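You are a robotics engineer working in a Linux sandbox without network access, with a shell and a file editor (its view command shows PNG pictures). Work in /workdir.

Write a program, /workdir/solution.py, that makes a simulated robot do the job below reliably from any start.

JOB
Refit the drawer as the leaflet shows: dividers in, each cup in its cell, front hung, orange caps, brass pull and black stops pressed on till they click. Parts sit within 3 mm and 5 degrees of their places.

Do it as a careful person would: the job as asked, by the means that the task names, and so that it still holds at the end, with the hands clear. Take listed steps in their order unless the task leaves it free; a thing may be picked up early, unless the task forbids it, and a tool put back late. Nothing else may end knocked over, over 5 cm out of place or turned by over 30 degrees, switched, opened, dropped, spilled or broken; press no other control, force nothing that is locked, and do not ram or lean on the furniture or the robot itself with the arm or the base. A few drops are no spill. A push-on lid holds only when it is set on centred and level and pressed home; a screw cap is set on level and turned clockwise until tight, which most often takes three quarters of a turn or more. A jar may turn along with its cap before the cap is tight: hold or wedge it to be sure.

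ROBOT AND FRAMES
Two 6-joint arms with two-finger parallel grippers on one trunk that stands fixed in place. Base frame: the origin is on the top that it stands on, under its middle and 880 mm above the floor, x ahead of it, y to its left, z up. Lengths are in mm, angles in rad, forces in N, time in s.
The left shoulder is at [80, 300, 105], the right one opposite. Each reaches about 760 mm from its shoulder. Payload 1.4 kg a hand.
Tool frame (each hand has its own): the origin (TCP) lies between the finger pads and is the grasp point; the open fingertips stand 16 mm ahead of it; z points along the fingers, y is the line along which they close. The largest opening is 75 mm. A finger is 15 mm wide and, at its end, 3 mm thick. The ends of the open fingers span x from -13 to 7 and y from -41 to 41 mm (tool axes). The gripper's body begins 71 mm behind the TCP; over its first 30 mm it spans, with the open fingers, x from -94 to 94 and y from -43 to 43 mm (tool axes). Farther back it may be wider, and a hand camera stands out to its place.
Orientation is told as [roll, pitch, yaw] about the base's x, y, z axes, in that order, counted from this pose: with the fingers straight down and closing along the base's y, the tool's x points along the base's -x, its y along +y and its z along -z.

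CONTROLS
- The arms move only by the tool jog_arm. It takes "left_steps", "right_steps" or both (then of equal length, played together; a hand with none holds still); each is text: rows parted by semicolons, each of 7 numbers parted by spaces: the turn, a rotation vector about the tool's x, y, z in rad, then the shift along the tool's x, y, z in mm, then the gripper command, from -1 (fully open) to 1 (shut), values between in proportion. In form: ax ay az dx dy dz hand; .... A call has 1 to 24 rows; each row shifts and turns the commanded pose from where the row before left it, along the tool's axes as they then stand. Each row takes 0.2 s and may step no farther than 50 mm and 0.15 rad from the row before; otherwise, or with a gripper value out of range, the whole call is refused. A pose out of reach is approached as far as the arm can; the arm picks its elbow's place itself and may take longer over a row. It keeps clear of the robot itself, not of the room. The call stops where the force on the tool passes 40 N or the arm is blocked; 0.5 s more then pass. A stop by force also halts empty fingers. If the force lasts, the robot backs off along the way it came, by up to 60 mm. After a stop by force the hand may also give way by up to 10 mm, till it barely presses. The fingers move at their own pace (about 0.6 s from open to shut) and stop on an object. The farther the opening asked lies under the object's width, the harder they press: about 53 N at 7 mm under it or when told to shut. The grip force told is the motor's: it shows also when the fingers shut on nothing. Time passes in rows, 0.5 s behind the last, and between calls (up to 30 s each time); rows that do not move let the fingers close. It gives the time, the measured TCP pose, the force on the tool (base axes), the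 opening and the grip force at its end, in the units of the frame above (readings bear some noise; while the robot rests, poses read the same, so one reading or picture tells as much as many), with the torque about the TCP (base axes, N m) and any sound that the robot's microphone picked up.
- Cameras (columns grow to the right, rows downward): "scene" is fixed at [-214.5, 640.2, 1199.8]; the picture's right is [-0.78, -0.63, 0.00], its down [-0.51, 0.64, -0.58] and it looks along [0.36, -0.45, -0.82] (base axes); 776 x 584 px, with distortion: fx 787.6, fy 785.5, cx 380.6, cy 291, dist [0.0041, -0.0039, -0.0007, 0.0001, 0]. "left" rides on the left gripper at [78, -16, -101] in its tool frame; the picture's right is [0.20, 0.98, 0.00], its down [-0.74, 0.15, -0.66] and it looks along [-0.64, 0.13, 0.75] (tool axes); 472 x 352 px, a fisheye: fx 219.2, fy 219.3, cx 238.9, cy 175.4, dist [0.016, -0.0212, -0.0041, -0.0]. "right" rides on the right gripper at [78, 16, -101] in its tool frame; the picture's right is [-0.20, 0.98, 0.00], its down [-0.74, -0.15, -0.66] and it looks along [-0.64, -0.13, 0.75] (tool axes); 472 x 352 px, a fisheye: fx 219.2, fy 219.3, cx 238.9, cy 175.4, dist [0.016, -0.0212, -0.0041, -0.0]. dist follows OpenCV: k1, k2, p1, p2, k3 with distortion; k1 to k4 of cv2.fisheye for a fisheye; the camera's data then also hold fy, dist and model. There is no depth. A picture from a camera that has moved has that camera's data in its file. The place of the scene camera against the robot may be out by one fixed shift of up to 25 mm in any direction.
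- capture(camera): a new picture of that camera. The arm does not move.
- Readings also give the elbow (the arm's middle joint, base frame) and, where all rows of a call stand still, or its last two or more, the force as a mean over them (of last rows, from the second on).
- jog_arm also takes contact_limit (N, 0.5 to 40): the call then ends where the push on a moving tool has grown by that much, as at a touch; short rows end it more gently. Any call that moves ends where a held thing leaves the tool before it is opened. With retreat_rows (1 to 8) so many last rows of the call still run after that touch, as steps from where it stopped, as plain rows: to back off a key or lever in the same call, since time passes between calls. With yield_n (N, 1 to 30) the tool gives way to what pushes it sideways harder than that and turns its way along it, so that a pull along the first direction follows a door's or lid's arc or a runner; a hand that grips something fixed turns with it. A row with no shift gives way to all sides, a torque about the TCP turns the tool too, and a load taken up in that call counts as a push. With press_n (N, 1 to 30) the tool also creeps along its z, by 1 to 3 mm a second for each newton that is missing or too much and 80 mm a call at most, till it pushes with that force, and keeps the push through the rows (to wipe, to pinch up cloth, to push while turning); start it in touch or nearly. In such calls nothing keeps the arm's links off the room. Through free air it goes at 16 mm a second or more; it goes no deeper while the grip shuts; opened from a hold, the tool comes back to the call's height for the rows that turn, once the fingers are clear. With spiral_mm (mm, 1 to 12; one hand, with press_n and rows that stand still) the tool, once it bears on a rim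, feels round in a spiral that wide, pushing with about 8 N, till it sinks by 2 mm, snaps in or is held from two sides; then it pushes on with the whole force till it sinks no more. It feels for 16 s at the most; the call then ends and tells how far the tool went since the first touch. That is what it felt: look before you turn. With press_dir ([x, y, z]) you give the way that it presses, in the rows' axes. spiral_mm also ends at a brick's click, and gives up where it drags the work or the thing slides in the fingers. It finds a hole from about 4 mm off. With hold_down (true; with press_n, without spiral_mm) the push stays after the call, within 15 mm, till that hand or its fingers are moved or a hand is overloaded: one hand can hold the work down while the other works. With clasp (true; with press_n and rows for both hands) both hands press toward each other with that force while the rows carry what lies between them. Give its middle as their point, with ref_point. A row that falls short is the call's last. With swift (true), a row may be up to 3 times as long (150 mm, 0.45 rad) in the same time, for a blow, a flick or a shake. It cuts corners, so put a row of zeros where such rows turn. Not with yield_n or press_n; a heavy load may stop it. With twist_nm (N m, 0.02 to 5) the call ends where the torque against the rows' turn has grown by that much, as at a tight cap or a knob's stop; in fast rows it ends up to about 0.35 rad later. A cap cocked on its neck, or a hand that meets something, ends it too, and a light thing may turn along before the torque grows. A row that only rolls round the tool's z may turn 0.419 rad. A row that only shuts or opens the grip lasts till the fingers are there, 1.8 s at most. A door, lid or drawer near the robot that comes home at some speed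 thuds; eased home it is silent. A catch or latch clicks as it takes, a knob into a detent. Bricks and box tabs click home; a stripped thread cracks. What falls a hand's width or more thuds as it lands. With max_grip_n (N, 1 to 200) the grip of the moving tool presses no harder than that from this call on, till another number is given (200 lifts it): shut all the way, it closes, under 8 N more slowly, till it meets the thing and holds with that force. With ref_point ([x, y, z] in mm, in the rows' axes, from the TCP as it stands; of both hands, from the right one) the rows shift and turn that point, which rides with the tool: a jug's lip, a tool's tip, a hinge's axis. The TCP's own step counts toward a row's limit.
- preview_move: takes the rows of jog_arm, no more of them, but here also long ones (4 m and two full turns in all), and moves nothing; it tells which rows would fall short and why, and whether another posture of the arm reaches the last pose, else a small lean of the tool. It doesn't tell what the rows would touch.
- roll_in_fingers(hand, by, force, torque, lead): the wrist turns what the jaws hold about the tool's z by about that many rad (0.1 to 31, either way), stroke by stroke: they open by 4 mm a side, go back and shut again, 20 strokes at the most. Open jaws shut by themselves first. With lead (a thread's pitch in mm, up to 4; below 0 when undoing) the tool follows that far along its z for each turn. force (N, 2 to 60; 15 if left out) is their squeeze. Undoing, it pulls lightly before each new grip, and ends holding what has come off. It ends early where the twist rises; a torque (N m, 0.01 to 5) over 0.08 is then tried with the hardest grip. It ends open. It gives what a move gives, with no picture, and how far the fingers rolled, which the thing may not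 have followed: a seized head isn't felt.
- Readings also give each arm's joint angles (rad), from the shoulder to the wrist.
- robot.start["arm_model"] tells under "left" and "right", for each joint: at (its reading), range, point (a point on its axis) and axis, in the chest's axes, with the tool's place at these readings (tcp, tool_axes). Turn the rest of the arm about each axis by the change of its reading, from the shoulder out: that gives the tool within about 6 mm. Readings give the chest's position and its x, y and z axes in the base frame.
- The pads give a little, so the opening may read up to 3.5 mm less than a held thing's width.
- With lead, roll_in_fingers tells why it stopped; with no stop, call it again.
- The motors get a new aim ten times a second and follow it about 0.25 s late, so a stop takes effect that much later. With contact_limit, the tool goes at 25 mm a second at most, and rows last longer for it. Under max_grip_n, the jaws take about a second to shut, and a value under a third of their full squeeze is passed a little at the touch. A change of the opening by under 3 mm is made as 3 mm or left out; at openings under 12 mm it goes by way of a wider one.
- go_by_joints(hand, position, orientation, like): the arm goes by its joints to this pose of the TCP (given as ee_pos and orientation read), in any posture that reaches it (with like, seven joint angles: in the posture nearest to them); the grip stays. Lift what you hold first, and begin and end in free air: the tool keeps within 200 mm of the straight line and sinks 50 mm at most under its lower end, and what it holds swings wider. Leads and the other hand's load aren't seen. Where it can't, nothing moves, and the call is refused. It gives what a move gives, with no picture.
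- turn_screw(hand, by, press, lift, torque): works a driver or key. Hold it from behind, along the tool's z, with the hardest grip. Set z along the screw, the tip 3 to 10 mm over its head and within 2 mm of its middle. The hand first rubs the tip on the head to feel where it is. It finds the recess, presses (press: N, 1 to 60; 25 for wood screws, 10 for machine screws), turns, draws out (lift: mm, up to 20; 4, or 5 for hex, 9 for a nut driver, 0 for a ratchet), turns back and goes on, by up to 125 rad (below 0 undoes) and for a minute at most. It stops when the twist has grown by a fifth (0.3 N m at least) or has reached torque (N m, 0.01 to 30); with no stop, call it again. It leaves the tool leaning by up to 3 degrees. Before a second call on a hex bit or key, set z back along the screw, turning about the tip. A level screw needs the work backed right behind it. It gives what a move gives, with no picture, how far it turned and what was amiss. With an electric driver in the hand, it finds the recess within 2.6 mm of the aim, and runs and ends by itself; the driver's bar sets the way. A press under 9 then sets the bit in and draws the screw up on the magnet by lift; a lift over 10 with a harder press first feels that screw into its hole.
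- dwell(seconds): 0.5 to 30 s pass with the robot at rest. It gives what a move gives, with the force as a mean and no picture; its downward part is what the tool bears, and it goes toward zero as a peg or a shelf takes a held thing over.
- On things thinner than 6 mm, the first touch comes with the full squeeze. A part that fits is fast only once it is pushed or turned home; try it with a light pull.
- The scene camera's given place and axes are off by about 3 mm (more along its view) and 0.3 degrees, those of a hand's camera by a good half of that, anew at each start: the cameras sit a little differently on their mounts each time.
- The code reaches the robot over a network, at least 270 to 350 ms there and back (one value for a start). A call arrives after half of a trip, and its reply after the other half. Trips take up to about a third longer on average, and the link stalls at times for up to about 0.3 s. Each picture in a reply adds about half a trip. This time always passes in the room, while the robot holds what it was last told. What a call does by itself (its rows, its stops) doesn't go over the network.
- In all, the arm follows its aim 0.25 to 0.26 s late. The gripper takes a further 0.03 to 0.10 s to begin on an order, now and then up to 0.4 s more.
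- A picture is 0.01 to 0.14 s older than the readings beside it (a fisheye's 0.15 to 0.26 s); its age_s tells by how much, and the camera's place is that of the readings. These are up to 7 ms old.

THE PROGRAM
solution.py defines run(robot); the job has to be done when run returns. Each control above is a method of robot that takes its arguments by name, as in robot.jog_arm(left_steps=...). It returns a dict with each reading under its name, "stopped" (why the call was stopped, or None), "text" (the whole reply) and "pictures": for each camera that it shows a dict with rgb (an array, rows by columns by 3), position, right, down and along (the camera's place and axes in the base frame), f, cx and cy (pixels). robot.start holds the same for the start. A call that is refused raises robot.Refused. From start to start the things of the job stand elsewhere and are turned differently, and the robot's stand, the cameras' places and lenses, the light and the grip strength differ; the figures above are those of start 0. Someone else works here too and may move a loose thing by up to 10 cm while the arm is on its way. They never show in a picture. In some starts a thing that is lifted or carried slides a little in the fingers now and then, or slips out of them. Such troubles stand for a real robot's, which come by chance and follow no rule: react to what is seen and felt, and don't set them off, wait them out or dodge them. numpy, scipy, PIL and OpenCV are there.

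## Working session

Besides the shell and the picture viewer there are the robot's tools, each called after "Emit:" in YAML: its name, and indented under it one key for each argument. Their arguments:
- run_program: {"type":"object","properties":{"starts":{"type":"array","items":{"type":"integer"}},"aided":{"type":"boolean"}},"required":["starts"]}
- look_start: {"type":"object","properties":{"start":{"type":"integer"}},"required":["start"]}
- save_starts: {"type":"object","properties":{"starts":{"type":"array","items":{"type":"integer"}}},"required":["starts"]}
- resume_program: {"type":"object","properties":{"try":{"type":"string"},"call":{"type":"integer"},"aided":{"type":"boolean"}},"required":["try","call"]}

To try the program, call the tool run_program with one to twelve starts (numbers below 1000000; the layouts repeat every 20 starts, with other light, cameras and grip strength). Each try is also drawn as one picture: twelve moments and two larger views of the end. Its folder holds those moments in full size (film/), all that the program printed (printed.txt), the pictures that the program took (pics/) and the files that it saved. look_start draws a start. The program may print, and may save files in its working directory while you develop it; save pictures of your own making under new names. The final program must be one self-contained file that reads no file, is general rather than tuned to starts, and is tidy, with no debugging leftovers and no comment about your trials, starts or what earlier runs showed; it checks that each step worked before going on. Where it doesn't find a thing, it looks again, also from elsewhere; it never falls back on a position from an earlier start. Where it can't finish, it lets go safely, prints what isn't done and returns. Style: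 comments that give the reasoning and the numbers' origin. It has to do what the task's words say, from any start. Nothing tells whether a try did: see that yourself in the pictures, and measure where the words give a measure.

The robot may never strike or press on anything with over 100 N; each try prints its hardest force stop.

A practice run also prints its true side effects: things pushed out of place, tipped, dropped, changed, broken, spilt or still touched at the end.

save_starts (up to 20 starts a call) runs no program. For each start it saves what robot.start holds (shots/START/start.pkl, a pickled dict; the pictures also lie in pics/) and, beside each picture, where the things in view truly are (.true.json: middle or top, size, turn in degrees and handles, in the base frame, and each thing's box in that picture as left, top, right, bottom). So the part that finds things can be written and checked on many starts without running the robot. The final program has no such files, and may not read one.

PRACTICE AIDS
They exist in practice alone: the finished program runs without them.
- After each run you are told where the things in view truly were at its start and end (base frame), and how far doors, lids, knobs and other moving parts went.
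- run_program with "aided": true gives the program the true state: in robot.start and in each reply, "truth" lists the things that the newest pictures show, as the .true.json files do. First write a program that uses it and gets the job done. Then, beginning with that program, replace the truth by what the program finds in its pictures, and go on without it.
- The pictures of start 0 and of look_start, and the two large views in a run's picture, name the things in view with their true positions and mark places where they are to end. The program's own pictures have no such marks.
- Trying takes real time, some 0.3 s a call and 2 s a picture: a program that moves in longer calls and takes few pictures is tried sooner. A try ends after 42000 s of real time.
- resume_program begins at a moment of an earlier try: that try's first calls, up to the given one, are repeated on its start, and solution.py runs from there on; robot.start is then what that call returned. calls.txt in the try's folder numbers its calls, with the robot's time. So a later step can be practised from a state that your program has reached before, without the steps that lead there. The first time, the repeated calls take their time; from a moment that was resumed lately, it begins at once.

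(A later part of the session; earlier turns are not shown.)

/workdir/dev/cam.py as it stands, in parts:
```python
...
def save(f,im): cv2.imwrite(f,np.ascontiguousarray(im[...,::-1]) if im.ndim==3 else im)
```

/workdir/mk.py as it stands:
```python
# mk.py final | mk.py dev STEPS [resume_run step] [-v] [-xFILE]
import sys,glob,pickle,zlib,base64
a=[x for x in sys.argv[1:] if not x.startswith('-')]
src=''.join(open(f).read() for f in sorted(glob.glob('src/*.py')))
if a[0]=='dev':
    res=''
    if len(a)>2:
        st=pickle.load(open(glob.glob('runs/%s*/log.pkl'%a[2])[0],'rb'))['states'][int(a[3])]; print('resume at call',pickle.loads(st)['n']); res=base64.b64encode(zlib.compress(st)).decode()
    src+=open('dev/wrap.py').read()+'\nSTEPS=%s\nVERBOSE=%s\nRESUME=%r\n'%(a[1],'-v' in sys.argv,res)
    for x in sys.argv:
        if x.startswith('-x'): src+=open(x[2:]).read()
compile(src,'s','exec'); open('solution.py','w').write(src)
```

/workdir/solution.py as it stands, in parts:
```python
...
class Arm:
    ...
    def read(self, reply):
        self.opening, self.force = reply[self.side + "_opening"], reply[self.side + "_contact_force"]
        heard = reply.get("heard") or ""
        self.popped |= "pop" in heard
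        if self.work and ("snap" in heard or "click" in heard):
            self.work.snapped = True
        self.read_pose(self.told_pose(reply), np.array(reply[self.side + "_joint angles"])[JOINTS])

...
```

```bash
cd /workdir; python3 mk.py final; python3 -c "import ast;ast.parse(open('solution.py').read());print('ok')"; wc -l solution.py; awk 'length>116{print FILENAME": "FNR": "length}' solution.py; grep -n -i "open(\|pickle\|truth\|say(\|debug\|start [0-9]\|trial" solution.py | head; sed -n 1,60p solution.py; cat src/g_job.py
```

```text
ok
2187 solution.py
"""Refit the organiser drawer: dividers, cups, front, caps, pull and stops, in the leaflet's order.

The arms' readings are out by some millimetres and degrees, but the fits leave less than one.
So the hand cameras lay an edge model of the kit on each picture. That tells where the camera
is against the drawer, which corrects a model of the arm, and how each part stands or lies in
the hand. A part is looked at again before it is taken, aligned above its place, lowered with
a light push and checked afterward; a push fit counts only once it was heard to snap.
Lengths are in mm, angles in rad and forces in N.
"""
import itertools

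import cv2
import numpy as np
from scipy.fft import fft2, ifft2
from scipy.ndimage import gaussian_filter1d, label, maximum_filter, uniform_filter1d
from scipy.spatial.transform import Rotation

inv = np.linalg.inv
norm = np.linalg.norm
RNG = np.random.default_rng(0)
SIDES = (-1, 1)
FAST, SLOW = 160, 16    # mm/s: through free air, and close to the work


class Setback(Exception):
    """A step did not work; the caller may look again and try anew."""


TROUBLES = (Setback, ValueError)    # numpy raises the second where a fit has no solution


# ---------------------------------------------------------------- poses
# Poses are 4 x 4 matrices, and most helpers also take stacks of them.

def frame(shift=(0, 0, 0), turn=(0, 0, 0)):
    """The pose with this shift and this rotation vector."""
    shift, turn = np.broadcast_arrays(np.asarray(shift, float), np.asarray(turn, float))
    pose = np.zeros(shift.shape[:-1] + (4, 4))
    rotation = Rotation.from_rotvec(turn.reshape(-1, 3).copy())
    pose[..., :3, :3] = rotation.as_matrix().reshape(shift.shape + (3,))
    pose[..., :3, 3] = shift
    pose[..., 3, 3] = 1
    return pose


def upright(x, y, z, yaw=0.0):
    return frame((x, y, z), (0, 0, yaw))


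def yaw_of(pose):
    return np.arctan2(-pose[0, 1], pose[1, 1])


def raised(pose, height):
    return frame((0, 0, height)) @ pose


def turn_of(matrix):
    return Rotation.from_matrix(matrix.reshape(-1, 3, 3)).as_rotvec().reshape(matrix.shape[:-1])


# ---------------------------------------------------------------- the job

CUP_COLOURS = ("red", "blue", "yellow", "white")
FRONT_PLACE = upright(-121, 0, RIM - BRACKET_UNDERSIDE)
CAP_SEAT = FRONT_PLACE[2, 3] + BRACKET_TOP


class Job(Fitter):

    def __init__(self, robot):
        self.front = make_front()
        parts = [self.front]
        parts += [make_divider("short divider", 206, LONG_GROOVES, 0) for _ in SHORT_GROOVES]
        parts += [make_divider("long divider", 306, SHORT_GROOVES, 36) for _ in LONG_GROOVES]
        parts += [make_cup(colour) for colour in CUP_COLOURS] + [make_pull()]
        parts += [make_plug("orange cap", "orange", 16, 16, FRONT_STUD_TOP - CAP_SEAT) for _ in FRONT_STUDS]
        parts += [make_plug("black stop", "black", 18, 14, BACK_STUD_TOP - RIM) for _ in BACK_STUDS]
        super().__init__(robot, parts)
        self.plan = {}

    def survey(self):
        """Find the kit and its parts with both hand cameras, and read the leaflet."""
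        views = []
        for part in self.parts:
            part.found = part.known = False
        for arm in self.arms:
            arm.sync()
            arm.set_opening(0)
            arm.slide(raised(arm.tool(), 20), 60)
            arm.follow([arm.solve(hand_pose((0, 190 * arm.sign, 165), -1.4 * arm.sign, 0.1))], FAST)
            views.append(self.look(arm))
            self.go(arm, arm.solve(hand_pose((-20, 70 * arm.sign, 150), -0.3 * arm.sign, 0.15)))
            views.append(self.look(arm))
            arm.home = arm.solve(hand_pose((0, 300 * arm.sign, 160), 0, 0.1))
            spots = np.mgrid[-140:210:25, 190:441:25, 50:51].reshape(3, -1).T * (1., arm.sign, 1)
            for _ in range(5):
                views.append(self.scout(arm, spots, views))
            self.go(arm, arm.home)
        # The largest first, since a short divider's edges also fit on a long one.
        for kind in dict.fromkeys(part.name for part in sorted(self.parts, key=lambda part: -part.size.max())):
            twins = [part for part in self.parts if part.name == kind]
            self.detect(twins, views, BOARD + np.array(twins[0].stands))
        self.read_plan(views)
        for part in self.parts:
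            if part.found:
                part.holders.pose = part.pose
                self.fixed.append(part.holders)

    def read_plan(self, views):
        """Tell from the leaflet's plan which cell each cup belongs in."""
        patch = np.array(list(itertools.product((-10, 0, 10), repeat=2)))
        on_sheet = PLAN_MIDDLE + PLAN_SCALE * (CELLS[:, None] + patch)[..., ::-1]
        points = carry(self.leaflet.pose, np.insert(on_sheet, 0, -0.5, axis=2))
        for _ in range(4):
            hues = np.array([colour_at(cell, views, solids_of(self.fixed))[:2] for cell in points])
            hues -= np.median(hues, 0)      # most cells show the bare wood, in the same light
            for colour in CUP_COLOURS:
                printed = 0.55 * np.subtract(COLOURS[colour], COLOURS["birch"])[:2]     # print is paler
                misses = norm(hues - printed, axis=1)
                if misses.min() < norm(printed) / 2:
                    self.plan[colour] = CELLS[misses.argmin()]
            if len({tuple(cell) for cell in self.plan.values()}) == len(CUP_COLOURS):
                return
            self.plan, views = {}, [self.scout(self.right, points[:, 4], views) for _ in range(2)]
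        raise Setback("the leaflet's plan cannot be read")

    def find(self, part):
        """Look for a part round where it last was, then over the whole board and the table before it."""
        spots, views = np.mgrid[-240:210:25, -437:440:25, 50:51].reshape(3, -1).T * 1.0, []
        distances = norm(spots[:, :2] - part.pose[:2, 3], axis=1)
        near = spots[distances < distances.min() + 130]
        for spots, arms in ((near, [self.left if near[:, 1].mean() > 0 else self.right]), (spots, self.arms)):
            for arm in arms:
                arm.set_opening(0)      # shut fingers hide the least
                views += [self.scout(arm, spots, views) for _ in range(3 + len(arms) // 2)]
                self.make_way()
            self.detect([part], views, [*BOARD + np.array(part.stands), 0, FLOOR])
            if part.rescue_grips and not part.found:
                self.detect_toppled(part, views)
            if part.found:
                return
        part.fell = True
        raise Setback("the %s cannot be found" % part.name)

    def steps(self):
        """The leaflet's order: each step is a method and its arguments."""
        def fit(kind, goal):
            spare = [part for part in self.parts if part.name == kind and not part.placed]
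            return self.install, max(spare, key=lambda part: part.found), goal

        yield self.survey,
        for x in LONG_GROOVES:
            yield fit("long divider", upright(x, 0, FLOOR, np.pi / 2))
        for y in SHORT_GROOVES:
            yield fit("short divider", upright(0, y, FLOOR))
        # From the back, so that the hands reach over no cup. A held cup seems about 1 mm nearer
        # to the hand's camera than it is, and would catch on the divider behind its cell.
        for colour, (x, y) in sorted(self.plan.items(), key=lambda entry: -entry[1][0]):
            yield fit(colour + " cup", upright(x - 0.8, y, FLOOR))
        yield fit("front", FRONT_PLACE)
        for x, y in FRONT_STUDS:
            yield fit("orange cap", upright(x, y, CAP_SEAT))
        yield fit("brass pull", FRONT_PLACE @ frame((-PULL_HOLES, 0, 85 - PULL_SEAT)))
        for x, y in BACK_STUDS:
            yield fit("black stop", upright(x, y, RIM))

    def finish(self):
        """Put down what a hand still holds, bring the hands clear and tell what is left to do."""
        for _ in range(3):
            try:
                self.recover()
                for arm in self.arms:
                    if arm.load:
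                        self.put_away(arm)
                # They end beside the drawer and turned to it, so that their cameras show the work.
                for arm in self.arms:
                    arm.home = arm.solve(hand_pose((0, 280 * arm.sign, 160), -1.0 * arm.sign, 0.2))
                self.make_way()
                break
            except TROUBLES as setback:
                self.note(setback)
        left = [part.name for part in self.parts if not part.placed]
        print("Not fitted: %s." % ", ".join(left) if left else "The drawer is refitted.")


def run(robot):
    job = Job(robot)
    try:
        for step in job.steps():
            job.persist(*step)
    except Setback as setback:
        print("Giving up, since %s." % setback)
    job.finish()
```

Emit:
run_program:
  starts: [172,173,174,175,176,177,178,179,180,181,182,183]

```text
start 172: the program ran to its end; ended at 2142 s after 1589 calls; force stops 0; side effects: none; picture: runs/052_start172/film.png
truly, at the start (base frame, mm): long divider middle [330.0, 408.0, 34.0], turned 0.0 degrees; long divider middle [330.0, 371.0, 34.0], turned 0.0 degrees; short divider middle [285.0, 334.0, 34.0], turned 0.0 degrees; short divider middle [285.0, 297.0, 34.0], turned 0.0 degrees; short divider middle [285.0, 260.0, 34.0], turned 0.0 degrees; short divider middle [285.0, 223.0, 34.0], turned 0.0 degrees; sage drawer front panel middle [340.0, -393.0, 62.0], turned 0.0 degrees; red insert cup middle [315.0, -309.0, 42.0], turned -90.0 degrees; blue insert cup middle [315.0, -227.0, 42.0], turned -90.0 degrees; yellow insert cup middle [407.0, -244.0, 42.0], turned -90.0 degrees; white insert cup middle [407.0, -326.0, 42.0], turned -90.0 degrees; brass edge pull middle [183.0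, -292.0, 30.0], turned -90.0 degrees; locking cap middle [250.0, -213.0, 24.0], turned -90.0 degrees; rubber stop middle [250.0, -306.0, 23.0], turned -90.0 degrees; locking cap middle [250.0, -259.0, 24.0], turned -90.0 degrees; rubber stop middle [193.0, -213.0, 23.0], turned -90.0 degrees
truly, at the end (base frame, mm): long divider middle [263.0, 0.0, 48.0], turned -90.0 degrees; long divider middle [331.0, 0.0, 48.0], turned -90.0 degrees; short divider middle [297.0, -30.0, 48.0], turned 0.0 degrees; short divider middle [296.0, 90.0, 48.0], turned 0.0 degrees; short divider middle [297.0, -90.0, 48.0], turned 0.0 degrees; short divider middle [297.0, 30.0, 48.0], turned 0.0 degrees; sage drawer front panel middle [194.0, 0.0, 74.0], turned -90.0 degrees; red insert cup middle [296.0, 59.0, 56.0], turned -90.0 degrees; blue insert cup middle [365.0, 1.0, 56.0], turned -90.0 degrees; yellow insert cup middle [298.0, -60.0, 56.0], turned -90.0 degrees; white insert cup middle [228.0, 0.0, 56.0], turned -90.0 degrees; brass edge pull middle [169.0, 0.0, 112.0], turned -90.0 degrees; locking cap middle [210.0, 126.0, 97.0], turned 119.0 degrees; rubber stop middle [404.0, -120.0, 93.0], turned -30.0 degrees; locking cap middle [210.0, -126.0, 97.0], turned -60.0 degrees; rubber stop middle [404.0, 120.0, 93.0], turned 2.0 degrees
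The drawer is refitted.

start 173: the program ran to its end; ended at 2236 s after 2212 calls; force stops 1, the hardest at 40 N; side effects: none; picture: runs/052_start173/film.png
truly, at the start (base frame, mm): long divider middle [330.0, 408.0, 34.0], turned 0.0 degrees; long divider middle [330.0, 371.0, 34.0], turned 0.0 degrees; short divider middle [285.0, 334.0, 34.0], turned 0.0 degrees; short divider middle [285.0, 297.0, 34.0], turned 0.0 degrees; short divider middle [285.0, 260.0, 34.0], turned 0.0 degrees; short divider middle [285.0, 223.0, 34.0], turned 0.0 degrees; sage drawer front panel middle [340.0, -393.0, 62.0], turned 0.0 degrees; red insert cup middle [315.0, -309.0, 42.0], turned -90.0 degrees; blue insert cup middle [315.0, -227.0, 42.0], turned -90.0 degrees; yellow insert cup middle [407.0, -244.0, 42.0], turned -90.0 degrees; white insert cup middle [407.0, -326.0, 42.0], turned -90.0 degrees; brass edge pull middle [183.0, -292.0, 30.0], turned -90.0 degrees; locking cap middle [250.0, -213.0, 24.0], turned -90.0 degrees; rubber stop middle [250.0, -306.0, 23.0], turned -90.0 degrees; locking cap middle [232.0, -271.0, 24.0], turned 127.0 degrees; rubber stop middle [193.0, -213.0, 23.0], turned -90.0 degrees
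truly, at the end (base frame, mm): long divider middle [263.0, 0.0, 48.0], turned -90.0 degrees; long divider middle [331.0, 0.0, 48.0], turned -90.0 degrees; short divider middle [296.0, 30.0, 48.0], turned 0.0 degrees; short divider middle [296.0, -30.0, 48.0], turned 0.0 degrees; short divider middle [297.0, -90.0, 48.0], turned 0.0 degrees; short divider middle [296.0, 90.0, 48.0], turned 0.0 degrees; sage drawer front panel middle [193.0, -1.0, 74.0], turned -90.0 degrees; red insert cup middle [298.0, 60.0, 56.0], turned -91.0 degrees; blue insert cup middle [366.0, 0.0, 56.0], turned -90.0 degrees; yellow insert cup middle [297.0, -60.0, 56.0], turned -91.0 degrees; white insert cup middle [229.0, 0.0, 56.0], turned -90.0 degrees; brass edge pull middle [168.0, -1.0, 112.0], turned -90.0 degrees; locking cap middle [210.0, 126.0, 97.0], turned 120.0 degrees; rubber stop middle [404.0, 120.0, 93.0], turned 91.0 degrees; locking cap middle [210.0, -126.0, 97.0], turned 159.0 degrees; rubber stop middle [404.0, -120.0, 93.0], turned -150.0 degrees
Setback: the right arm stopped: stopped in row 8 (right hand): the held thing left the tool; the commanded pose is now the measured one.
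Setback: the left arm stopped: stopped in row 3 (left hand): the force on the tool passed its limit at 40 N (the readings are from after the stop); the commanded pose is now the measured one.
The drawer is refitted.

start 174: the program ran to its end; ended at 2108 s after 1584 calls; force stops 0; side effects: none; picture: runs/052_start174/film.png
truly, at the start (base frame, mm): long divider middle [330.0, 408.0, 34.0], turned 0.0 degrees; long divider middle [330.0, 371.0, 34.0], turned 0.0 degrees; short divider middle [285.0, 334.0, 34.0], turned 0.0 degrees; short divider middle [285.0, 297.0, 34.0], turned 0.0 degrees; short divider middle [285.0, 260.0, 34.0], turned 0.0 degrees; short divider middle [285.0, 223.0, 34.0], turned 0.0 degrees; sage drawer front panel middle [340.0, -393.0, 62.0], turned 0.0 degrees; red insert cup middle [315.0, -309.0, 42.0], turned -90.0 degrees; blue insert cup middle [315.0, -227.0, 42.0], turned -90.0 degrees; yellow insert cup middle [407.0, -244.0, 42.0], turned -90.0 degrees; white insert cup middle [407.0, -326.0, 42.0], turned -90.0 degrees; brass edge pull middle [183.0, -292.0, 30.0], turned -90.0 degrees; locking cap middle [250.0, -213.0, 24.0], turned -90.0 degrees; rubber stop middle [250.0, -306.0, 23.0], turned -90.0 degrees; locking cap middle [250.0, -259.0, 24.0], turned -90.0 degrees; rubber stop middle [193.0, -213.0, 23.0], turned -90.0 degrees
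truly, at the end (base frame, mm): long divider middle [263.0, 0.0, 48.0], turned -90.0 degrees; long divider middle [331.0, 0.0, 48.0], turned -90.0 degrees; short divider middle [297.0, 90.0, 48.0], turned 0.0 degrees; short divider middle [296.0, 30.0, 48.0], turned 0.0 degrees; short divider middle [297.0, -90.0, 48.0], turned 0.0 degrees; short divider middle [297.0, -30.0, 48.0], turned 0.0 degrees; sage drawer front panel middle [193.0, 0.0, 74.0], turned -90.0 degrees; red insert cup middle [296.0, 59.0, 56.0], turned -90.0 degrees; blue insert cup middle [365.0, 0.0, 56.0], turned -88.0 degrees; yellow insert cup middle [296.0, -60.0, 56.0], turned -90.0 degrees; white insert cup middle [229.0, 1.0, 56.0], turned -90.0 degrees; brass edge pull middle [169.0, 0.0, 112.0], turned -90.0 degrees; locking cap middle [210.0, 126.0, 97.0], turned 150.0 degrees; rubber stop middle [404.0, -120.0, 93.0], turned 1.0 degrees; locking cap middle [210.0, -126.0, 97.0], turned -60.0 degrees; rubber stop middle [404.0, 120.0, 93.0], turned 60.0 degrees
The drawer is refitted.

start 175: the program ran to its end; ended at 2251 s after 1699 calls; force stops 2, the hardest at 43 N; side effects: none; picture: runs/052_start175/film.png
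truly, at the start (base frame, mm): long divider middle [330.0, 408.0, 34.0], turned 0.0 degrees; long divider middle [330.0, 371.0, 34.0], turned 0.0 degrees; short divider middle [285.0, 334.0, 34.0], turned 0.0 degrees; short divider middle [285.0, 297.0, 34.0], turned 0.0 degrees; short divider middle [285.0, 260.0, 34.0], turned 0.0 degrees; short divider middle [285.0, 223.0, 34.0], turned 0.0 degrees; sage drawer front panel middle [340.0, -393.0, 62.0], turned 0.0 degrees; red insert cup middle [315.0, -309.0, 42.0], turned -90.0 degrees; blue insert cup middle [328.0, -224.0, 42.0], turned 12.0 degrees; yellow insert cup middle [407.0, -244.0, 42.0], turned -90.0 degrees; white insert cup middle [407.0, -326.0, 42.0], turned -90.0 degrees; brass edge pull middle [183.0, -292.0, 30.0], turned -90.0 degrees; locking cap middle [250.0, -213.0, 24.0], turned -90.0 degrees; rubber stop middle [250.0, -306.0, 23.0], turned -90.0 degrees; locking cap middle [250.0, -259.0, 24.0], turned -90.0 degrees; rubber stop middle [193.0, -213.0, 23.0], turned -90.0 degrees
truly, at the end (base frame, mm): long divider middle [263.0, 0.0, 48.0], turned -90.0 degrees; long divider middle [331.0, 0.0, 48.0], turned -90.0 degrees; short divider middle [297.0, 90.0, 48.0], turned 0.0 degrees; short divider middle [297.0, 30.0, 48.0], turned 0.0 degrees; short divider middle [296.0, -90.0, 48.0], turned 0.0 degrees; short divider middle [296.0, -30.0, 48.0], turned 0.0 degrees; sage drawer front panel middle [193.0, 0.0, 74.0], turned -90.0 degrees; red insert cup middle [297.0, 61.0, 56.0], turned -88.0 degrees; blue insert cup middle [365.0, -1.0, 56.0], turned -90.0 degrees; yellow insert cup middle [297.0, -59.0, 56.0], turned -89.0 degrees; white insert cup middle [228.0, 0.0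, 56.0], turned -90.0 degrees; brass edge pull middle [168.0, 0.0, 112.0], turned -90.0 degrees; locking cap middle [210.0, -126.0, 97.0], turned 0.0 degrees; rubber stop middle [404.0, -120.0, 93.0], turned -31.0 degrees; locking cap middle [210.0, 126.0, 97.0], turned 1.0 degrees; rubber stop middle [404.0, 120.0, 93.0], turned 82.0 degrees
Setback: the red cup is not where it was.
Setback: the left arm stopped: stopped in row 3 (left hand): the force on the tool passed its limit at 43 N (the readings are from after the stop); the commanded pose is now the measured one.
Setback: the left arm stopped: stopped in row 5 (left hand): the arm was blocked (hand on something outside); the commanded pose is now the measured one.
Setback: the left arm stopped: stopped in row 3 (left hand): the force on the tool passed its limit at 41 N (the readings are from after the stop); the commanded pose is now the measured one.
The drawer is refitted.

start 176: the program ran to its end; ended at 2024 s after 1501 calls; force stops 0; side effects: none; picture: runs/052_start176/film.png
truly, at the start (base frame, mm): long divider middle [330.0, 408.0, 34.0], turned 0.0 degrees; long divider middle [330.0, 371.0, 34.0], turned 0.0 degrees; short divider middle [285.0, 334.0, 34.0], turned 0.0 degrees; short divider middle [285.0, 297.0, 34.0], turned 0.0 degrees; short divider middle [285.0, 260.0, 34.0], turned 0.0 degrees; short divider middle [285.0, 223.0, 34.0], turned 0.0 degrees; sage drawer front panel middle [340.0, -393.0, 62.0], turned 0.0 degrees; red insert cup middle [315.0, -309.0, 42.0], turned -90.0 degrees; blue insert cup middle [315.0, -227.0, 42.0], turned -90.0 degrees; yellow insert cup middle [407.0, -244.0, 42.0], turned -90.0 degrees; white insert cup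 middle [407.0, -326.0, 42.0], turned -90.0 degrees; brass edge pull middle [183.0, -292.0, 30.0], turned -90.0 degrees; locking cap middle [250.0, -213.0, 24.0], turned -90.0 degrees; rubber stop middle [250.0, -306.0, 23.0], turned -90.0 degrees; locking cap middle [250.0, -259.0, 24.0], turned -90.0 degrees; rubber stop middle [193.0, -213.0, 23.0], turned -90.0 degrees
truly, at the end (base frame, mm): long divider middle [263.0, 0.0, 48.0], turned -90.0 degrees; long divider middle [331.0, 0.0, 48.0], turned -90.0 degrees; short divider middle [296.0, 90.0, 48.0], turned 0.0 degrees; short divider middle [296.0, -30.0, 48.0], turned 0.0 degrees; short divider middle [297.0, -90.0, 48.0], turned 0.0 degrees; short divider middle [296.0, 30.0, 48.0], turned 0.0 degrees; sage drawer front panel middle [193.0, 1.0, 74.0], turned -90.0 degrees; red insert cup middle [297.0, 60.0, 56.0], turned -90.0 degrees; blue insert cup middle [365.0, 0.0, 56.0], turned -91.0 degrees; yellow insert cup middle [296.0, -59.0, 56.0], turned -90.0 degrees; white insert cup middle [228.0, 0.0, 56.0], turned -89.0 degrees; brass edge pull middle [168.0, 1.0, 112.0], turned -90.0 degrees; locking cap middle [210.0, -126.0, 97.0], turned 30.0 degrees; rubber stop middle [404.0, -120.0, 93.0], turned -31.0 degrees; locking cap middle [210.0, 126.0, 97.0], turned 60.0 degrees; rubber stop middle [404.0, 120.0, 93.0], turned 59.0 degrees
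The drawer is refitted.

start 177: the program ran to its end; ended at 2514 s after 2315 calls; force stops 0; side effects: none; picture: runs/052_start177/film.png
truly, at the start (base frame, mm): long divider middle [330.0, 408.0, 34.0], turned 0.0 degrees; long divider middle [330.0, 371.0, 34.0], turned 0.0 degrees; short divider middle [285.0, 334.0, 34.0], turned 0.0 degrees; short divider middle [285.0, 297.0, 34.0], turned 0.0 degrees; short divider middle [285.0, 260.0, 34.0], turned 0.0 degrees; short divider middle [285.0, 223.0, 34.0], turned 0.0 degrees; sage drawer front panel middle [340.0, -393.0, 62.0], turned 0.0 degrees; red insert cup middle [315.0, -309.0, 42.0], turned -90.0 degrees; blue insert cup middle [315.0, -227.0, 42.0], turned -90.0 degrees; yellow insert cup middle [407.0, -244.0, 42.0], turned -90.0 degrees; white insert cup middle [407.0, -326.0, 42.0], turned -90.0 degrees; brass edge pull middle [183.0, -292.0, 30.0], turned -90.0 degrees; locking cap middle [250.0, -213.0, 24.0], turned -90.0 degrees; rubber stop middle [250.0, -306.0, 23.0], turned -90.0 degrees; locking cap middle [250.0, -259.0, 24.0], turned -90.0 degrees; rubber stop middle [193.0, -213.0, 23.0], turned -90.0 degrees
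truly, at the end (base frame, mm): long divider middle [263.0, 0.0, 48.0], turned -90.0 degrees; long divider middle [331.0, 0.0, 48.0], turned -90.0 degrees; short divider middle [296.0, 90.0, 48.0], turned 0.0 degrees; short divider middle [297.0, 30.0, 48.0], turned 0.0 degrees; short divider middle [297.0, -90.0, 48.0], turned 0.0 degrees; short divider middle [296.0, -30.0, 48.0], turned 0.0 degrees; sage drawer front panel middle [193.0, 1.0, 74.0], turned -90.0 degrees; red insert cup middle [295.0, 61.0, 56.0], turned 90.0 degrees; blue insert cup middle [366.0, -1.0, 56.0], turned -89.0 degrees; yellow insert cup middle [297.0, -61.0, 56.0], turned -89.0 degrees; white insert cup middle [229.0, 0.0, 56.0], turned -88.0 degrees; brass edge pull middle [168.0, 1.0, 112.0], turned -90.0 degrees; locking cap middle [210.0, -126.0, 97.0], turned 0.0 degrees; rubber stop middle [404.0, 120.0, 93.0], turned -1.0 degrees; locking cap middle [210.0, 126.0, 97.0], turned -29.0 degrees; rubber stop middle [404.0, -120.0, 93.0], turned -91.0 degrees
Setback: the right arm stopped: no reach.
The drawer is refitted.

start 178: the program ran to its end; ended at 1991 s after 1471 calls; force stops 0; side effects: none; picture: runs/052_start178/film.png
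truly, at the start (base frame, mm): long divider middle [330.0, 408.0, 34.0], turned 0.0 degrees; long divider middle [330.0, 371.0, 34.0], turned 0.0 degrees; short divider middle [285.0, 334.0, 34.0], turned 0.0 degrees; short divider middle [285.0, 297.0, 34.0], turned 0.0 degrees; short divider middle [285.0, 260.0, 34.0], turned 0.0 degrees; short divider middle [285.0, 223.0, 34.0], turned 0.0 degrees; sage drawer front panel middle [340.0, -393.0, 62.0], turned 0.0 degrees; red insert cup middle [315.0, -309.0, 42.0], turned -90.0 degrees; blue insert cup middle [315.0, -227.0, 42.0], turned -90.0 degrees; yellow insert cup middle [407.0, -244.0, 42.0], turned -90.0 degrees; white insert cup middle [407.0, -326.0, 42.0], turned -90.0 degrees; brass edge pull middle [183.0, -292.0, 30.0], turned -90.0 degrees; locking cap middle [250.0, -213.0, 24.0], turned -90.0 degrees; rubber stop middle [255.0, -324.0, 23.0], turned 93.0 degrees; locking cap middle [250.0, -259.0, 24.0], turned -90.0 degrees; rubber stop middle [193.0, -213.0, 23.0], turned -90.0 degrees
truly, at the end (base frame, mm): long divider middle [263.0, 0.0, 48.0], turned -90.0 degrees; long divider middle [331.0, 0.0, 48.0], turned -90.0 degrees; short divider middle [296.0, 30.0, 48.0], turned 0.0 degrees; short divider middle [297.0, 90.0, 48.0], turned 0.0 degrees; short divider middle [297.0, -90.0, 48.0], turned 0.0 degrees; short divider middle [296.0, -30.0, 48.0], turned 0.0 degrees; sage drawer front panel middle [193.0, -1.0, 74.0], turned -90.0 degrees; red insert cup middle [297.0, 60.0, 56.0], turned -89.0 degrees; blue insert cup middle [366.0, 0.0, 56.0], turned -90.0 degrees; yellow insert cup middle [296.0, -60.0, 56.0], turned -91.0 degrees; white insert cup middle [228.0, 0.0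, 56.0], turned -90.0 degrees; brass edge pull middle [169.0, -1.0, 112.0], turned -90.0 degrees; locking cap middle [210.0, 126.0, 97.0], turned 151.0 degrees; rubber stop middle [404.0, 120.0, 93.0], turned 92.0 degrees; locking cap middle [210.0, -126.0, 97.0], turned -61.0 degrees; rubber stop middle [404.0, -120.0, 93.0], turned -91.0 degrees
The drawer is refitted.

start 179: the program ran to its end; ended at 2383 s after 1678 calls; force stops 2, the hardest at 43 N; side effects: none; picture: runs/052_start179/film.png
truly, at the start (base frame, mm): long divider middle [330.0, 408.0, 34.0], turned 0.0 degrees; long divider middle [330.0, 371.0, 34.0], turned 0.0 degrees; short divider middle [285.0, 334.0, 34.0], turned 0.0 degrees; short divider middle [285.0, 297.0, 34.0], turned 0.0 degrees; short divider middle [285.0, 260.0, 34.0], turned 0.0 degrees; short divider middle [285.0, 223.0, 34.0], turned 0.0 degrees; sage drawer front panel middle [340.0, -393.0, 62.0], turned 0.0 degrees; red insert cup middle [315.0, -309.0, 42.0], turned -90.0 degrees; blue insert cup middle [316.0, -213.0, 42.0], turned -128.0 degrees; yellow insert cup middle [407.0, -244.0, 42.0], turned -90.0 degrees; white insert cup middle [407.0, -326.0, 42.0], turned -90.0 degrees; brass edge pull middle [183.0, -292.0, 30.0], turned -90.0 degrees; locking cap middle [250.0, -213.0, 24.0], turned -90.0 degrees; rubber stop middle [233.0, -321.0, 23.0], turned -107.0 degrees; locking cap middle [250.0, -259.0, 24.0], turned -90.0 degrees; rubber stop middle [193.0, -213.0, 23.0], turned -90.0 degrees
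truly, at the end (base frame, mm): long divider middle [263.0, 0.0, 48.0], turned -90.0 degrees; long divider middle [331.0, 0.0, 48.0], turned -90.0 degrees; short divider middle [296.0, 90.0, 48.0], turned 0.0 degrees; short divider middle [296.0, 30.0, 48.0], turned 0.0 degrees; short divider middle [296.0, -89.0, 48.0], turned 0.0 degrees; short divider middle [296.0, -30.0, 48.0], turned 0.0 degrees; sage drawer front panel middle [193.0, 0.0, 74.0], turned -90.0 degrees; red insert cup middle [298.0, 61.0, 56.0], turned -91.0 degrees; blue insert cup middle [366.0, 1.0, 56.0], turned -90.0 degrees; yellow insert cup middle [296.0, -61.0, 56.0], turned -90.0 degrees; white insert cup middle [228.0, 1.0, 56.0], turned -90.0 degrees; brass edge pull middle [168.0, 0.0, 112.0], turned -90.0 degrees; locking cap middle [210.0, -126.0, 97.0], turned 0.0 degrees; rubber stop middle [404.0, 120.0, 93.0], turned -47.0 degrees; locking cap middle [210.0, 126.0, 97.0], turned 60.0 degrees; rubber stop middle [404.0, -120.0, 93.0], turned -150.0 degrees
Setback: the right arm stopped: stopped in row 4 (right hand): the force on the tool passed its limit at 42 N (the readings are from after the stop); the commanded pose is now the measured one.
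Setback: the right arm stopped: stopped in row 3 (right hand): the force on the tool passed its limit at 43 N (the readings are from after the stop); the commanded pose is now the measured one.
The drawer is refitted.

start 180: the program ran to its end; ended at 2098 s after 1561 calls; force stops 0; side effects: none; picture: runs/052_start180/film.png
truly, at the start (base frame, mm): long divider middle [330.0, 408.0, 34.0], turned 0.0 degrees; long divider middle [330.0, 371.0, 34.0], turned 0.0 degrees; short divider middle [285.0, 334.0, 34.0], turned 0.0 degrees; short divider middle [285.0, 297.0, 34.0], turned 0.0 degrees; short divider middle [285.0, 260.0, 34.0], turned 0.0 degrees; short divider middle [285.0, 223.0, 34.0], turned 0.0 degrees; sage drawer front panel middle [340.0, -393.0, 62.0], turned 0.0 degrees; red insert cup middle [315.0, -309.0, 42.0], turned -90.0 degrees; blue insert cup middle [315.0, -227.0, 42.0], turned -90.0 degrees; yellow insert cup middle [407.0, -244.0, 42.0], turned -90.0 degrees; white insert cup middle [407.0, -326.0, 42.0], turned -90.0 degrees; brass edge pull middle [183.0, -292.0, 30.0], turned -90.0 degrees; locking cap middle [250.0, -213.0, 24.0], turned -90.0 degrees; rubber stop middle [250.0, -306.0, 23.0], turned -90.0 degrees; locking cap middle [250.0, -259.0, 24.0], turned -90.0 degrees; rubber stop middle [193.0, -213.0, 23.0], turned -90.0 degrees
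truly, at the end (base frame, mm): long divider middle [263.0, 0.0, 48.0], turned -90.0 degrees; long divider middle [331.0, 0.0, 48.0], turned -90.0 degrees; short divider middle [297.0, 90.0, 48.0], turned 0.0 degrees; short divider middle [296.0, -30.0, 48.0], turned 0.0 degrees; short divider middle [297.0, -90.0, 48.0], turned 0.0 degrees; short divider middle [296.0, 30.0, 48.0], turned 0.0 degrees; sage drawer front panel middle [193.0, -1.0, 74.0], turned -90.0 degrees; red insert cup middle [297.0, 61.0, 56.0], turned -89.0 degrees; blue insert cup middle [366.0, 0.0, 56.0], turned -90.0 degrees; yellow insert cup middle [298.0, -59.0, 56.0], turned -90.0 degrees; white insert cup middle [229.0, 0.0, 56.0], turned -90.0 degrees; brass edge pull middle [169.0, -1.0, 112.0], turned -90.0 degrees; locking cap middle [210.0, -126.0, 97.0], turned 0.0 degrees; rubber stop middle [404.0, -120.0, 93.0], turned 29.0 degrees; locking cap middle [210.0, 126.0, 97.0], turned 60.0 degrees; rubber stop middle [404.0, 120.0, 93.0], turned 62.0 degrees
Setback: the right arm stopped: no reach.
Setback: the right arm stopped: no reach.
The drawer is refitted.

start 181: the program ran to its end; ended at 2450 s after 1725 calls; force stops 2, the hardest at 42 N; side effects: none; picture: runs/052_start181/film.png
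truly, at the start (base frame, mm): long divider middle [330.0, 408.0, 34.0], turned 0.0 degrees; long divider middle [330.0, 371.0, 34.0], turned 0.0 degrees; short divider middle [285.0, 334.0, 34.0], turned 0.0 degrees; short divider middle [285.0, 297.0, 34.0], turned 0.0 degrees; short divider middle [285.0, 260.0, 34.0], turned 0.0 degrees; short divider middle [285.0, 223.0, 34.0], turned 0.0 degrees; sage drawer front panel middle [340.0, -393.0, 62.0], turned 0.0 degrees; red insert cup middle [315.0, -309.0, 42.0], turned -90.0 degrees; blue insert cup middle [315.0, -227.0, 42.0], turned -90.0 degrees; yellow insert cup middle [407.0, -244.0, 42.0], turned -90.0 degrees; white insert cup middle [407.0, -326.0, 42.0], turned -90.0 degrees; brass edge pull middle [183.0, -292.0, 30.0], turned -90.0 degrees; locking cap middle [250.0, -213.0, 24.0], turned -90.0 degrees; rubber stop middle [250.0, -306.0, 23.0], turned -90.0 degrees; locking cap middle [234.0, -272.0, 24.0], turned -141.0 degrees; rubber stop middle [193.0, -213.0, 23.0], turned -90.0 degrees
truly, at the end (base frame, mm): long divider middle [263.0, 0.0, 48.0], turned -90.0 degrees; long divider middle [331.0, 1.0, 48.0], turned -90.0 degrees; short divider middle [296.0, 90.0, 48.0], turned 0.0 degrees; short divider middle [297.0, -30.0, 48.0], turned 0.0 degrees; short divider middle [297.0, -90.0, 48.0], turned 0.0 degrees; short divider middle [296.0, 30.0, 48.0], turned 0.0 degrees; sage drawer front panel middle [193.0, 0.0, 74.0], turned -90.0 degrees; red insert cup middle [296.0, 60.0, 56.0], turned -89.0 degrees; blue insert cup middle [365.0, 0.0, 56.0], turned -90.0 degrees; yellow insert cup middle [298.0, -60.0, 56.0], turned -90.0 degrees; white insert cup middle [229.0, 1.0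, 56.0], turned -90.0 degrees; brass edge pull middle [169.0, 0.0, 112.0], turned -90.0 degrees; locking cap middle [210.0, -126.0, 97.0], turned -32.0 degrees; rubber stop middle [404.0, -120.0, 93.0], turned -1.0 degrees; locking cap middle [210.0, 126.0, 97.0], turned 7.0 degrees; rubber stop middle [404.0, 120.0, 93.0], turned -107.0 degrees
Setback: the left arm stopped: stopped in row 3 (left hand): the force on the tool passed its limit at 42 N (the readings are from after the stop); the commanded pose is now the measured one.
Setback: the right arm stopped: stopped in row 6 (right hand): the arm was blocked (hand on something outside); the commanded pose is now the measured one.
Setback: the right arm stopped: stopped in row 3 (right hand): the force on the tool passed its limit at 40 N (the readings are from after the stop); the commanded pose is now the measured one.
Setback: the black stop is not where it was.
The drawer is refitted.

start 182: the program ran to its end; ended at 2022 s after 1551 calls; force stops 0; side effects: none; picture: runs/052_start182/film.png
truly, at the start (base frame, mm): long divider middle [330.0, 408.0, 34.0], turned 0.0 degrees; long divider middle [330.0, 371.0, 34.0], turned 0.0 degrees; short divider middle [285.0, 334.0, 34.0], turned 0.0 degrees; short divider middle [285.0, 297.0, 34.0], turned 0.0 degrees; short divider middle [285.0, 260.0, 34.0], turned 0.0 degrees; short divider middle [285.0, 223.0, 34.0], turned 0.0 degrees; sage drawer front panel middle [340.0, -393.0, 62.0], turned 0.0 degrees; red insert cup middle [315.0, -309.0, 42.0], turned -90.0 degrees; blue insert cup middle [315.0, -227.0, 42.0], turned -90.0 degrees; yellow insert cup middle [407.0, -244.0, 42.0], turned -90.0 degrees; white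 insert cup middle [407.0, -326.0, 42.0], turned -90.0 degrees; brass edge pull middle [183.0, -292.0, 30.0], turned -90.0 degrees; locking cap middle [250.0, -213.0, 24.0], turned -90.0 degrees; rubber stop middle [250.0, -306.0, 23.0], turned -90.0 degrees; locking cap middle [250.0, -259.0, 24.0], turned -90.0 degrees; drawer work board middle [385.0, 0.0, 31.0], turned -90.0 degrees
truly, at the end (base frame, mm): long divider middle [263.0, 0.0, 48.0], turned -90.0 degrees; long divider middle [331.0, 0.0, 48.0], turned -90.0 degrees; short divider middle [297.0, 90.0, 48.0], turned 0.0 degrees; short divider middle [296.0, 30.0, 48.0], turned 0.0 degrees; short divider middle [297.0, -90.0, 48.0], turned 0.0 degrees; short divider middle [297.0, -30.0, 48.0], turned 0.0 degrees; sage drawer front panel middle [193.0, 1.0, 74.0], turned -90.0 degrees; red insert cup middle [297.0, 60.0, 56.0], turned -89.0 degrees; blue insert cup middle [366.0, 0.0, 56.0], turned -90.0 degrees; yellow insert cup middle [297.0, -59.0, 56.0], turned -90.0 degrees; white insert cup middle [228.0, 0.0, 56.0], turned -90.0 degrees; brass edge pull middle [169.0, 1.0, 112.0], turned -90.0 degrees; locking cap middle [210.0, 126.0, 97.0], turned 121.0 degrees; rubber stop middle [404.0, -120.0, 93.0], turned -1.0 degrees; locking cap middle [210.0, -126.0, 97.0], turned -60.0 degrees; rubber stop middle [404.0, 120.0, 93.0], turned -65.0 degrees
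The drawer is refitted.

start 183: the program ran to its end; ended at 2222 s after 1646 calls; force stops 0; side effects: none; picture: runs/052_start183/film.png
truly, at the start (base frame, mm): long divider middle [330.0, 408.0, 34.0], turned 0.0 degrees; long divider middle [330.0, 371.0, 34.0], turned 0.0 degrees; short divider middle [285.0, 334.0, 34.0], turned 0.0 degrees; short divider middle [285.0, 297.0, 34.0], turned 0.0 degrees; short divider middle [285.0, 260.0, 34.0], turned 0.0 degrees; short divider middle [285.0, 223.0, 34.0], turned 0.0 degrees; sage drawer front panel middle [340.0, -393.0, 62.0], turned 0.0 degrees; red insert cup middle [315.0, -309.0, 42.0], turned -90.0 degrees; blue insert cup middle [315.0, -227.0, 42.0], turned -90.0 degrees; yellow insert cup middle [407.0, -244.0, 42.0], turned -90.0 degrees; white insert cup middle [407.0, -326.0, 42.0], turned -90.0 degrees; brass edge pull middle [183.0, -292.0, 30.0], turned -90.0 degrees; locking cap middle [250.0, -213.0, 24.0], turned -90.0 degrees; rubber stop middle [257.0, -299.0, 23.0], turned -136.0 degrees; locking cap middle [250.0, -259.0, 24.0], turned -90.0 degrees; rubber stop middle [193.0, -213.0, 23.0], turned -90.0 degrees
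truly, at the end (base frame, mm): long divider middle [263.0, 0.0, 48.0], turned -90.0 degrees; long divider middle [331.0, 1.0, 48.0], turned -90.0 degrees; short divider middle [297.0, 30.0, 48.0], turned 0.0 degrees; short divider middle [297.0, 90.0, 48.0], turned 0.0 degrees; short divider middle [297.0, -30.0, 48.0], turned 0.0 degrees; short divider middle [296.0, -90.0, 48.0], turned 0.0 degrees; sage drawer front panel middle [193.0, 0.0, 74.0], turned -90.0 degrees; red insert cup middle [296.0, 62.0, 56.0], turned 90.0 degrees; blue insert cup middle [364.0, 0.0, 56.0], turned -90.0 degrees; yellow insert cup middle [297.0, -60.0, 56.0], turned -90.0 degrees; white insert cup middle [229.0, -1.0, 56.0], turned -90.0 degrees; brass edge pull middle [168.0, 0.0, 112.0], turned -90.0 degrees; locking cap middle [210.0, 126.0, 97.0], turned 120.0 degrees; rubber stop middle [404.0, -120.0, 93.0], turned -75.0 degrees; locking cap middle [210.0, -126.0, 97.0], turned -60.0 degrees; rubber stop middle [404.0, 120.0, 93.0], turned 61.0 degrees
Setback: the red cup is not where it was.
Setback: the right arm stopped: no reach.
Setback: the right arm stopped: no reach.
The drawer is refitted.
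```

```bash
cd /workdir; ls runs/052_start173; for s in 173 175 179 181; do echo == $s; grep -n -i "limit\|blocked\|left the tool\|thud\|pop" runs/052_start$s/calls.txt | cut -c1-260; done; head -c 600 runs/052_start173/calls.txt
```

```text
calls.txt
film
film.png
pics
printed.txt
solution.py
== 173
== 175
== 179
== 181
1 1.1 s go_by_joints
2 3.2 s jog_arm
3 5.7 s jog_arm
4 10.5 s jog_arm
5 10.8 s capture
6 11.4 s preview_move
7 15.2 s jog_arm
8 15.5 s capture
9 16.8 s preview_move
10 19.4 s jog_arm
11 19.7 s capture
12 21.2 s preview_move
13 24.8 s jog_arm
14 25.1 s capture
15 26.5 s preview_move
16 28.7 s jog_arm
17 29.0 s capture
18 30.0 s preview_move
19 35.0 s jog_arm
20 35.3 s capture
21 36.6 s preview_move
22 39.8 s jog_arm
23 40.1 s capture
24 40.6 s preview_move
25 44.2 s jog_arm
26 45.2 s go_by_joints
27 47.2 s jog_arm
28 49.9 s jog_arm
29 54.7 s jog_arm
30 55.0 s capture
31 55.5 s preview_move
32 5
```

View /workdir/runs/052_start181/film.png

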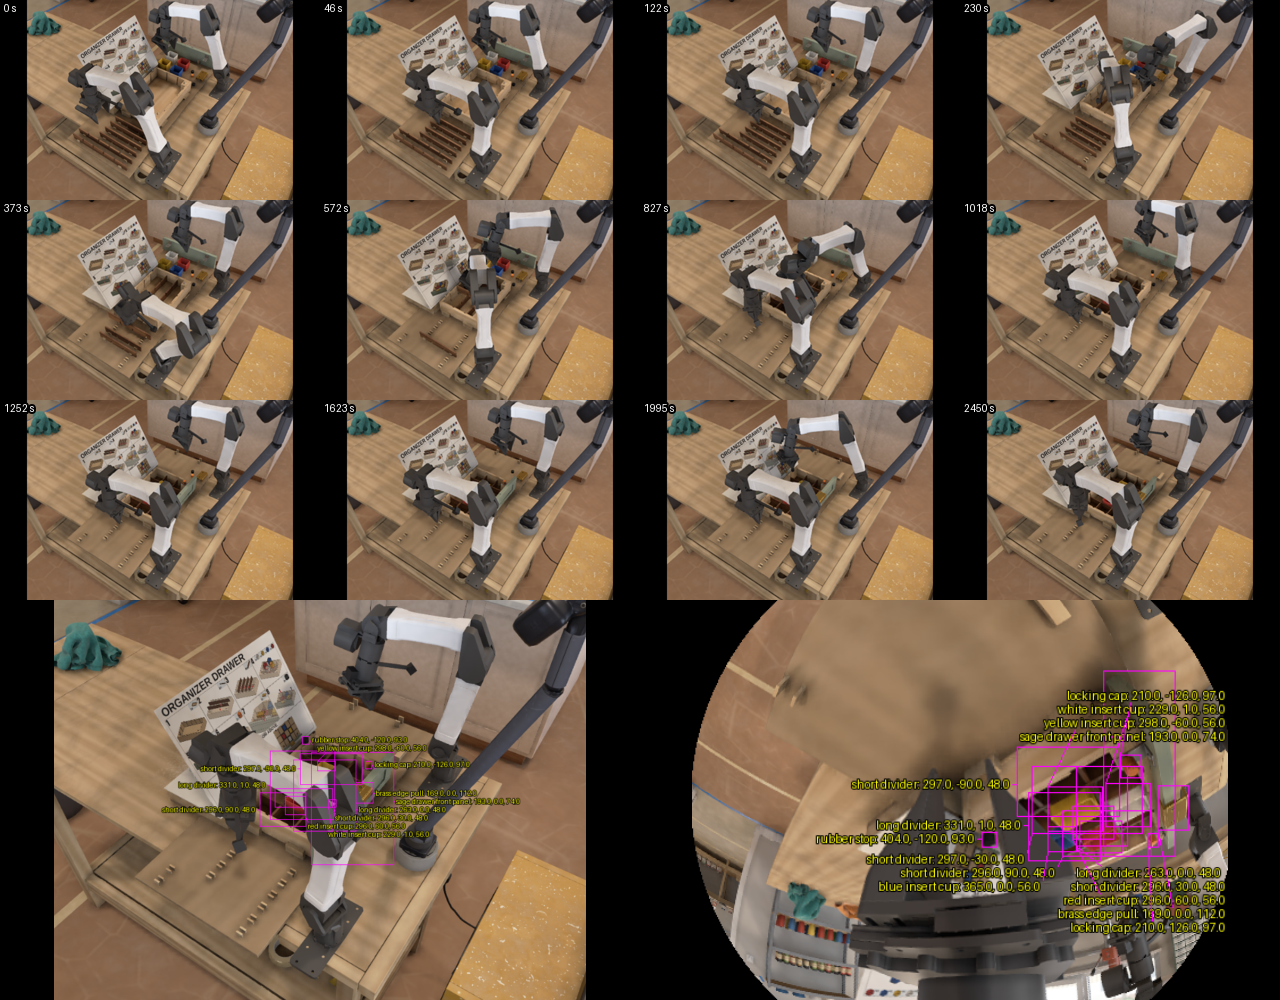

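```bash
cd /workdir; cmp solution.py runs/052_start173/solution.py && echo same; ls runs/052_start173/pics | wc -l; ls runs/052_start173/pics | sed -n '1,4p;$p'; cat > dev/t57.py <<'E'
# where in an unaided try the arm was set anew by its joints (follows each stop), and the jog runs before it
import sys
for s in sys.argv[1:]:
    L=[l.split() for l in open('runs/052_start%s/calls.txt'%s)]
    print('==',s)
    for i,l in enumerate(L):
        if l[3]=='go_by_joints' and i>40:
            print(l[0],l[1],' '.join('%s%.1f'%(L[k][3][0],float(L[k][1])-float(L[k-1][1])) for k in range(i-20,i)))
E
python3 dev/t57.py 173 175 179 181; grep -h -B6 "passed its limit" runs/0[34][0-9]_start*/out.txt | grep -c "PRESS"; grep -h "SETBACK.*passed its limit" runs/0[34][0-9]_start*/out.txt | wc -l
```

```text
same
376
000_left.json
000_left.png
000_right.json
000_right.png
695_left.png
== 173
1341 1569.3 p0.3 p0.3 p0.3 p0.3 p0.3 p0.3 p0.3 p0.3 p17.4 j1.5 p0.4 j4.2 j2.8 c0.3 j4.4 j1.1 j2.0 j2.0 j3.3 p0.3
2209 2229.0 j3.3 c0.2 j3.3 c0.3 j4.5 j1.8 j1.8 j2.0 j2.0 j2.2 j2.3 j2.3 j2.5 j3.0 j3.8 j1.4 j2.6 c0.3 j3.2 p0.3
== 175
1626 2098.1 j3.3 c0.3 j3.2 c0.4 j4.4 j2.2 j2.3 j2.2 j2.0 j2.3 j2.2 j2.2 j2.4 j2.8 j3.7 j3.8 j1.6 j2.8 c0.3 p0.7
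1651 2150.6 j3.3 c0.3 j3.0 c0.3 j4.4 j2.0 j2.1 j1.8 j2.0 j2.2 j2.3 j2.2 j2.2 j2.4 j3.3 j3.6 j1.7 j2.7 c0.3 p0.7
1676 2202.8 j3.3 c0.3 j3.2 c0.4 j4.4 j2.0 j1.9 j2.0 j2.0 j2.1 j2.2 j2.5 j2.4 j2.6 j3.5 j3.6 j1.3 j2.7 c0.3 p0.7
== 179
612 1286.8 j3.0 c0.4 j3.1 c0.3 j4.3 j1.9 j2.0 j2.1 j1.9 j2.1 j2.1 j2.0 j2.3 j2.5 j2.8 j3.1 j1.5 j2.7 c0.3 p0.9
663 1395.0 c0.3 j3.1 c0.4 j4.3 j2.1 j2.3 j2.0 j2.1 j2.3 j2.2 j2.3 j2.4 j2.5 j3.0 j3.2 j3.3 j1.5 j2.6 c0.4 p0.7
== 181
683 1449.3 j3.2 c0.4 j3.1 c0.4 j4.1 j2.4 j2.1 j1.9 j2.0 j1.9 j1.9 j1.9 j2.2 j2.3 j2.5 j2.7 j1.5 j2.7 c0.5 p0.8
1513 2063.4 j3.2 j3.1 c0.4 j3.4 c0.4 j4.7 j2.2 j1.9 j1.9 j1.9 j1.9 j2.2 j2.1 j2.3 j2.7 j3.5 j2.0 j2.9 c0.4 p0.8
1561 2169.2 j3.9 j3.3 c0.4 j3.4 c0.5 j4.8 j2.2 j2.1 j2.0 j1.9 j2.1 j2.1 j2.1 j2.3 j2.7 j3.3 j1.6 j2.9 c0.4 p1.0
0
10
```

```bash
cd /workdir; grep -n "#" solution.py | grep -i -E "\b(run|runs|tri(al|ed|es)|start|starts|practice|earlier|observed|showed|aided|tuned)\b" | cut -c1-170; grep -n "print(" solution.py
```

```text
357:        self.goes = 0                   # how often it was tried in vain in the present grip
1159:LIMIT_MARGIN = 0.07     # rad kept from the joints' limits, for the commands that run ahead
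1433:                # The other hand is to have 15 mm to spare, for its commands run ahead of it.
1655:        # The commands run ahead of the hand, so the pose should be allowed some mm nearer too.
1940:        # Where the middle fails, four points round it are tried, farther out at each go.
2053:        print("Setback: %s." % setback)
2177:        print("Not fitted: %s." % ", ".join(left) if left else "The drawer is refitted.")
2186:        print("Giving up, since %s." % setback)
```

```bash
cd /workdir; python3 - <<'E'
import glob,json
from PIL import Image,ImageDraw
L=[l.split() for l in open('runs/052_start173/calls.txt')]
caps=[l for l in L if l[3]=='capture']
P=[p for p in sorted(glob.glob('runs/052_start173/pics/*.png')) if '/000_' not in p]
print(len(caps),len(P))
sel=[(c,p) for c,p in zip(caps,P) if 1545<float(c[1])<1860]
print([(c[1],p.split('/')[-1]) for c,p in sel])
sel=sel[:4]+sel[-8:][::2]
im=Image.new('RGB',(472*4,352*2))
for i,(c,p) in enumerate(sel[:8]):
    a=Image.open(p).convert('RGB'); ImageDraw.Draw(a).text((5,5),c[1]+' s '+p.split('/')[-1],fill=(255,255,0)); im.paste(a,(472*(i%4),352*(i//4)))
im.save('dev/slip173.png')
E
```

```text
185 185
[('1555.2', '482_right.png'), ('1579.4', '490_right.png'), ('1583.7', '491_left.png'), ('1588.0', '502_right.png'), ('1826.6', '511_right.png'), ('1844.4', '516_right.png'), ('1855.3', '525_right.png'), ('1858.8', '533_right.png'), ('1859.3', '540_left.png')]
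```

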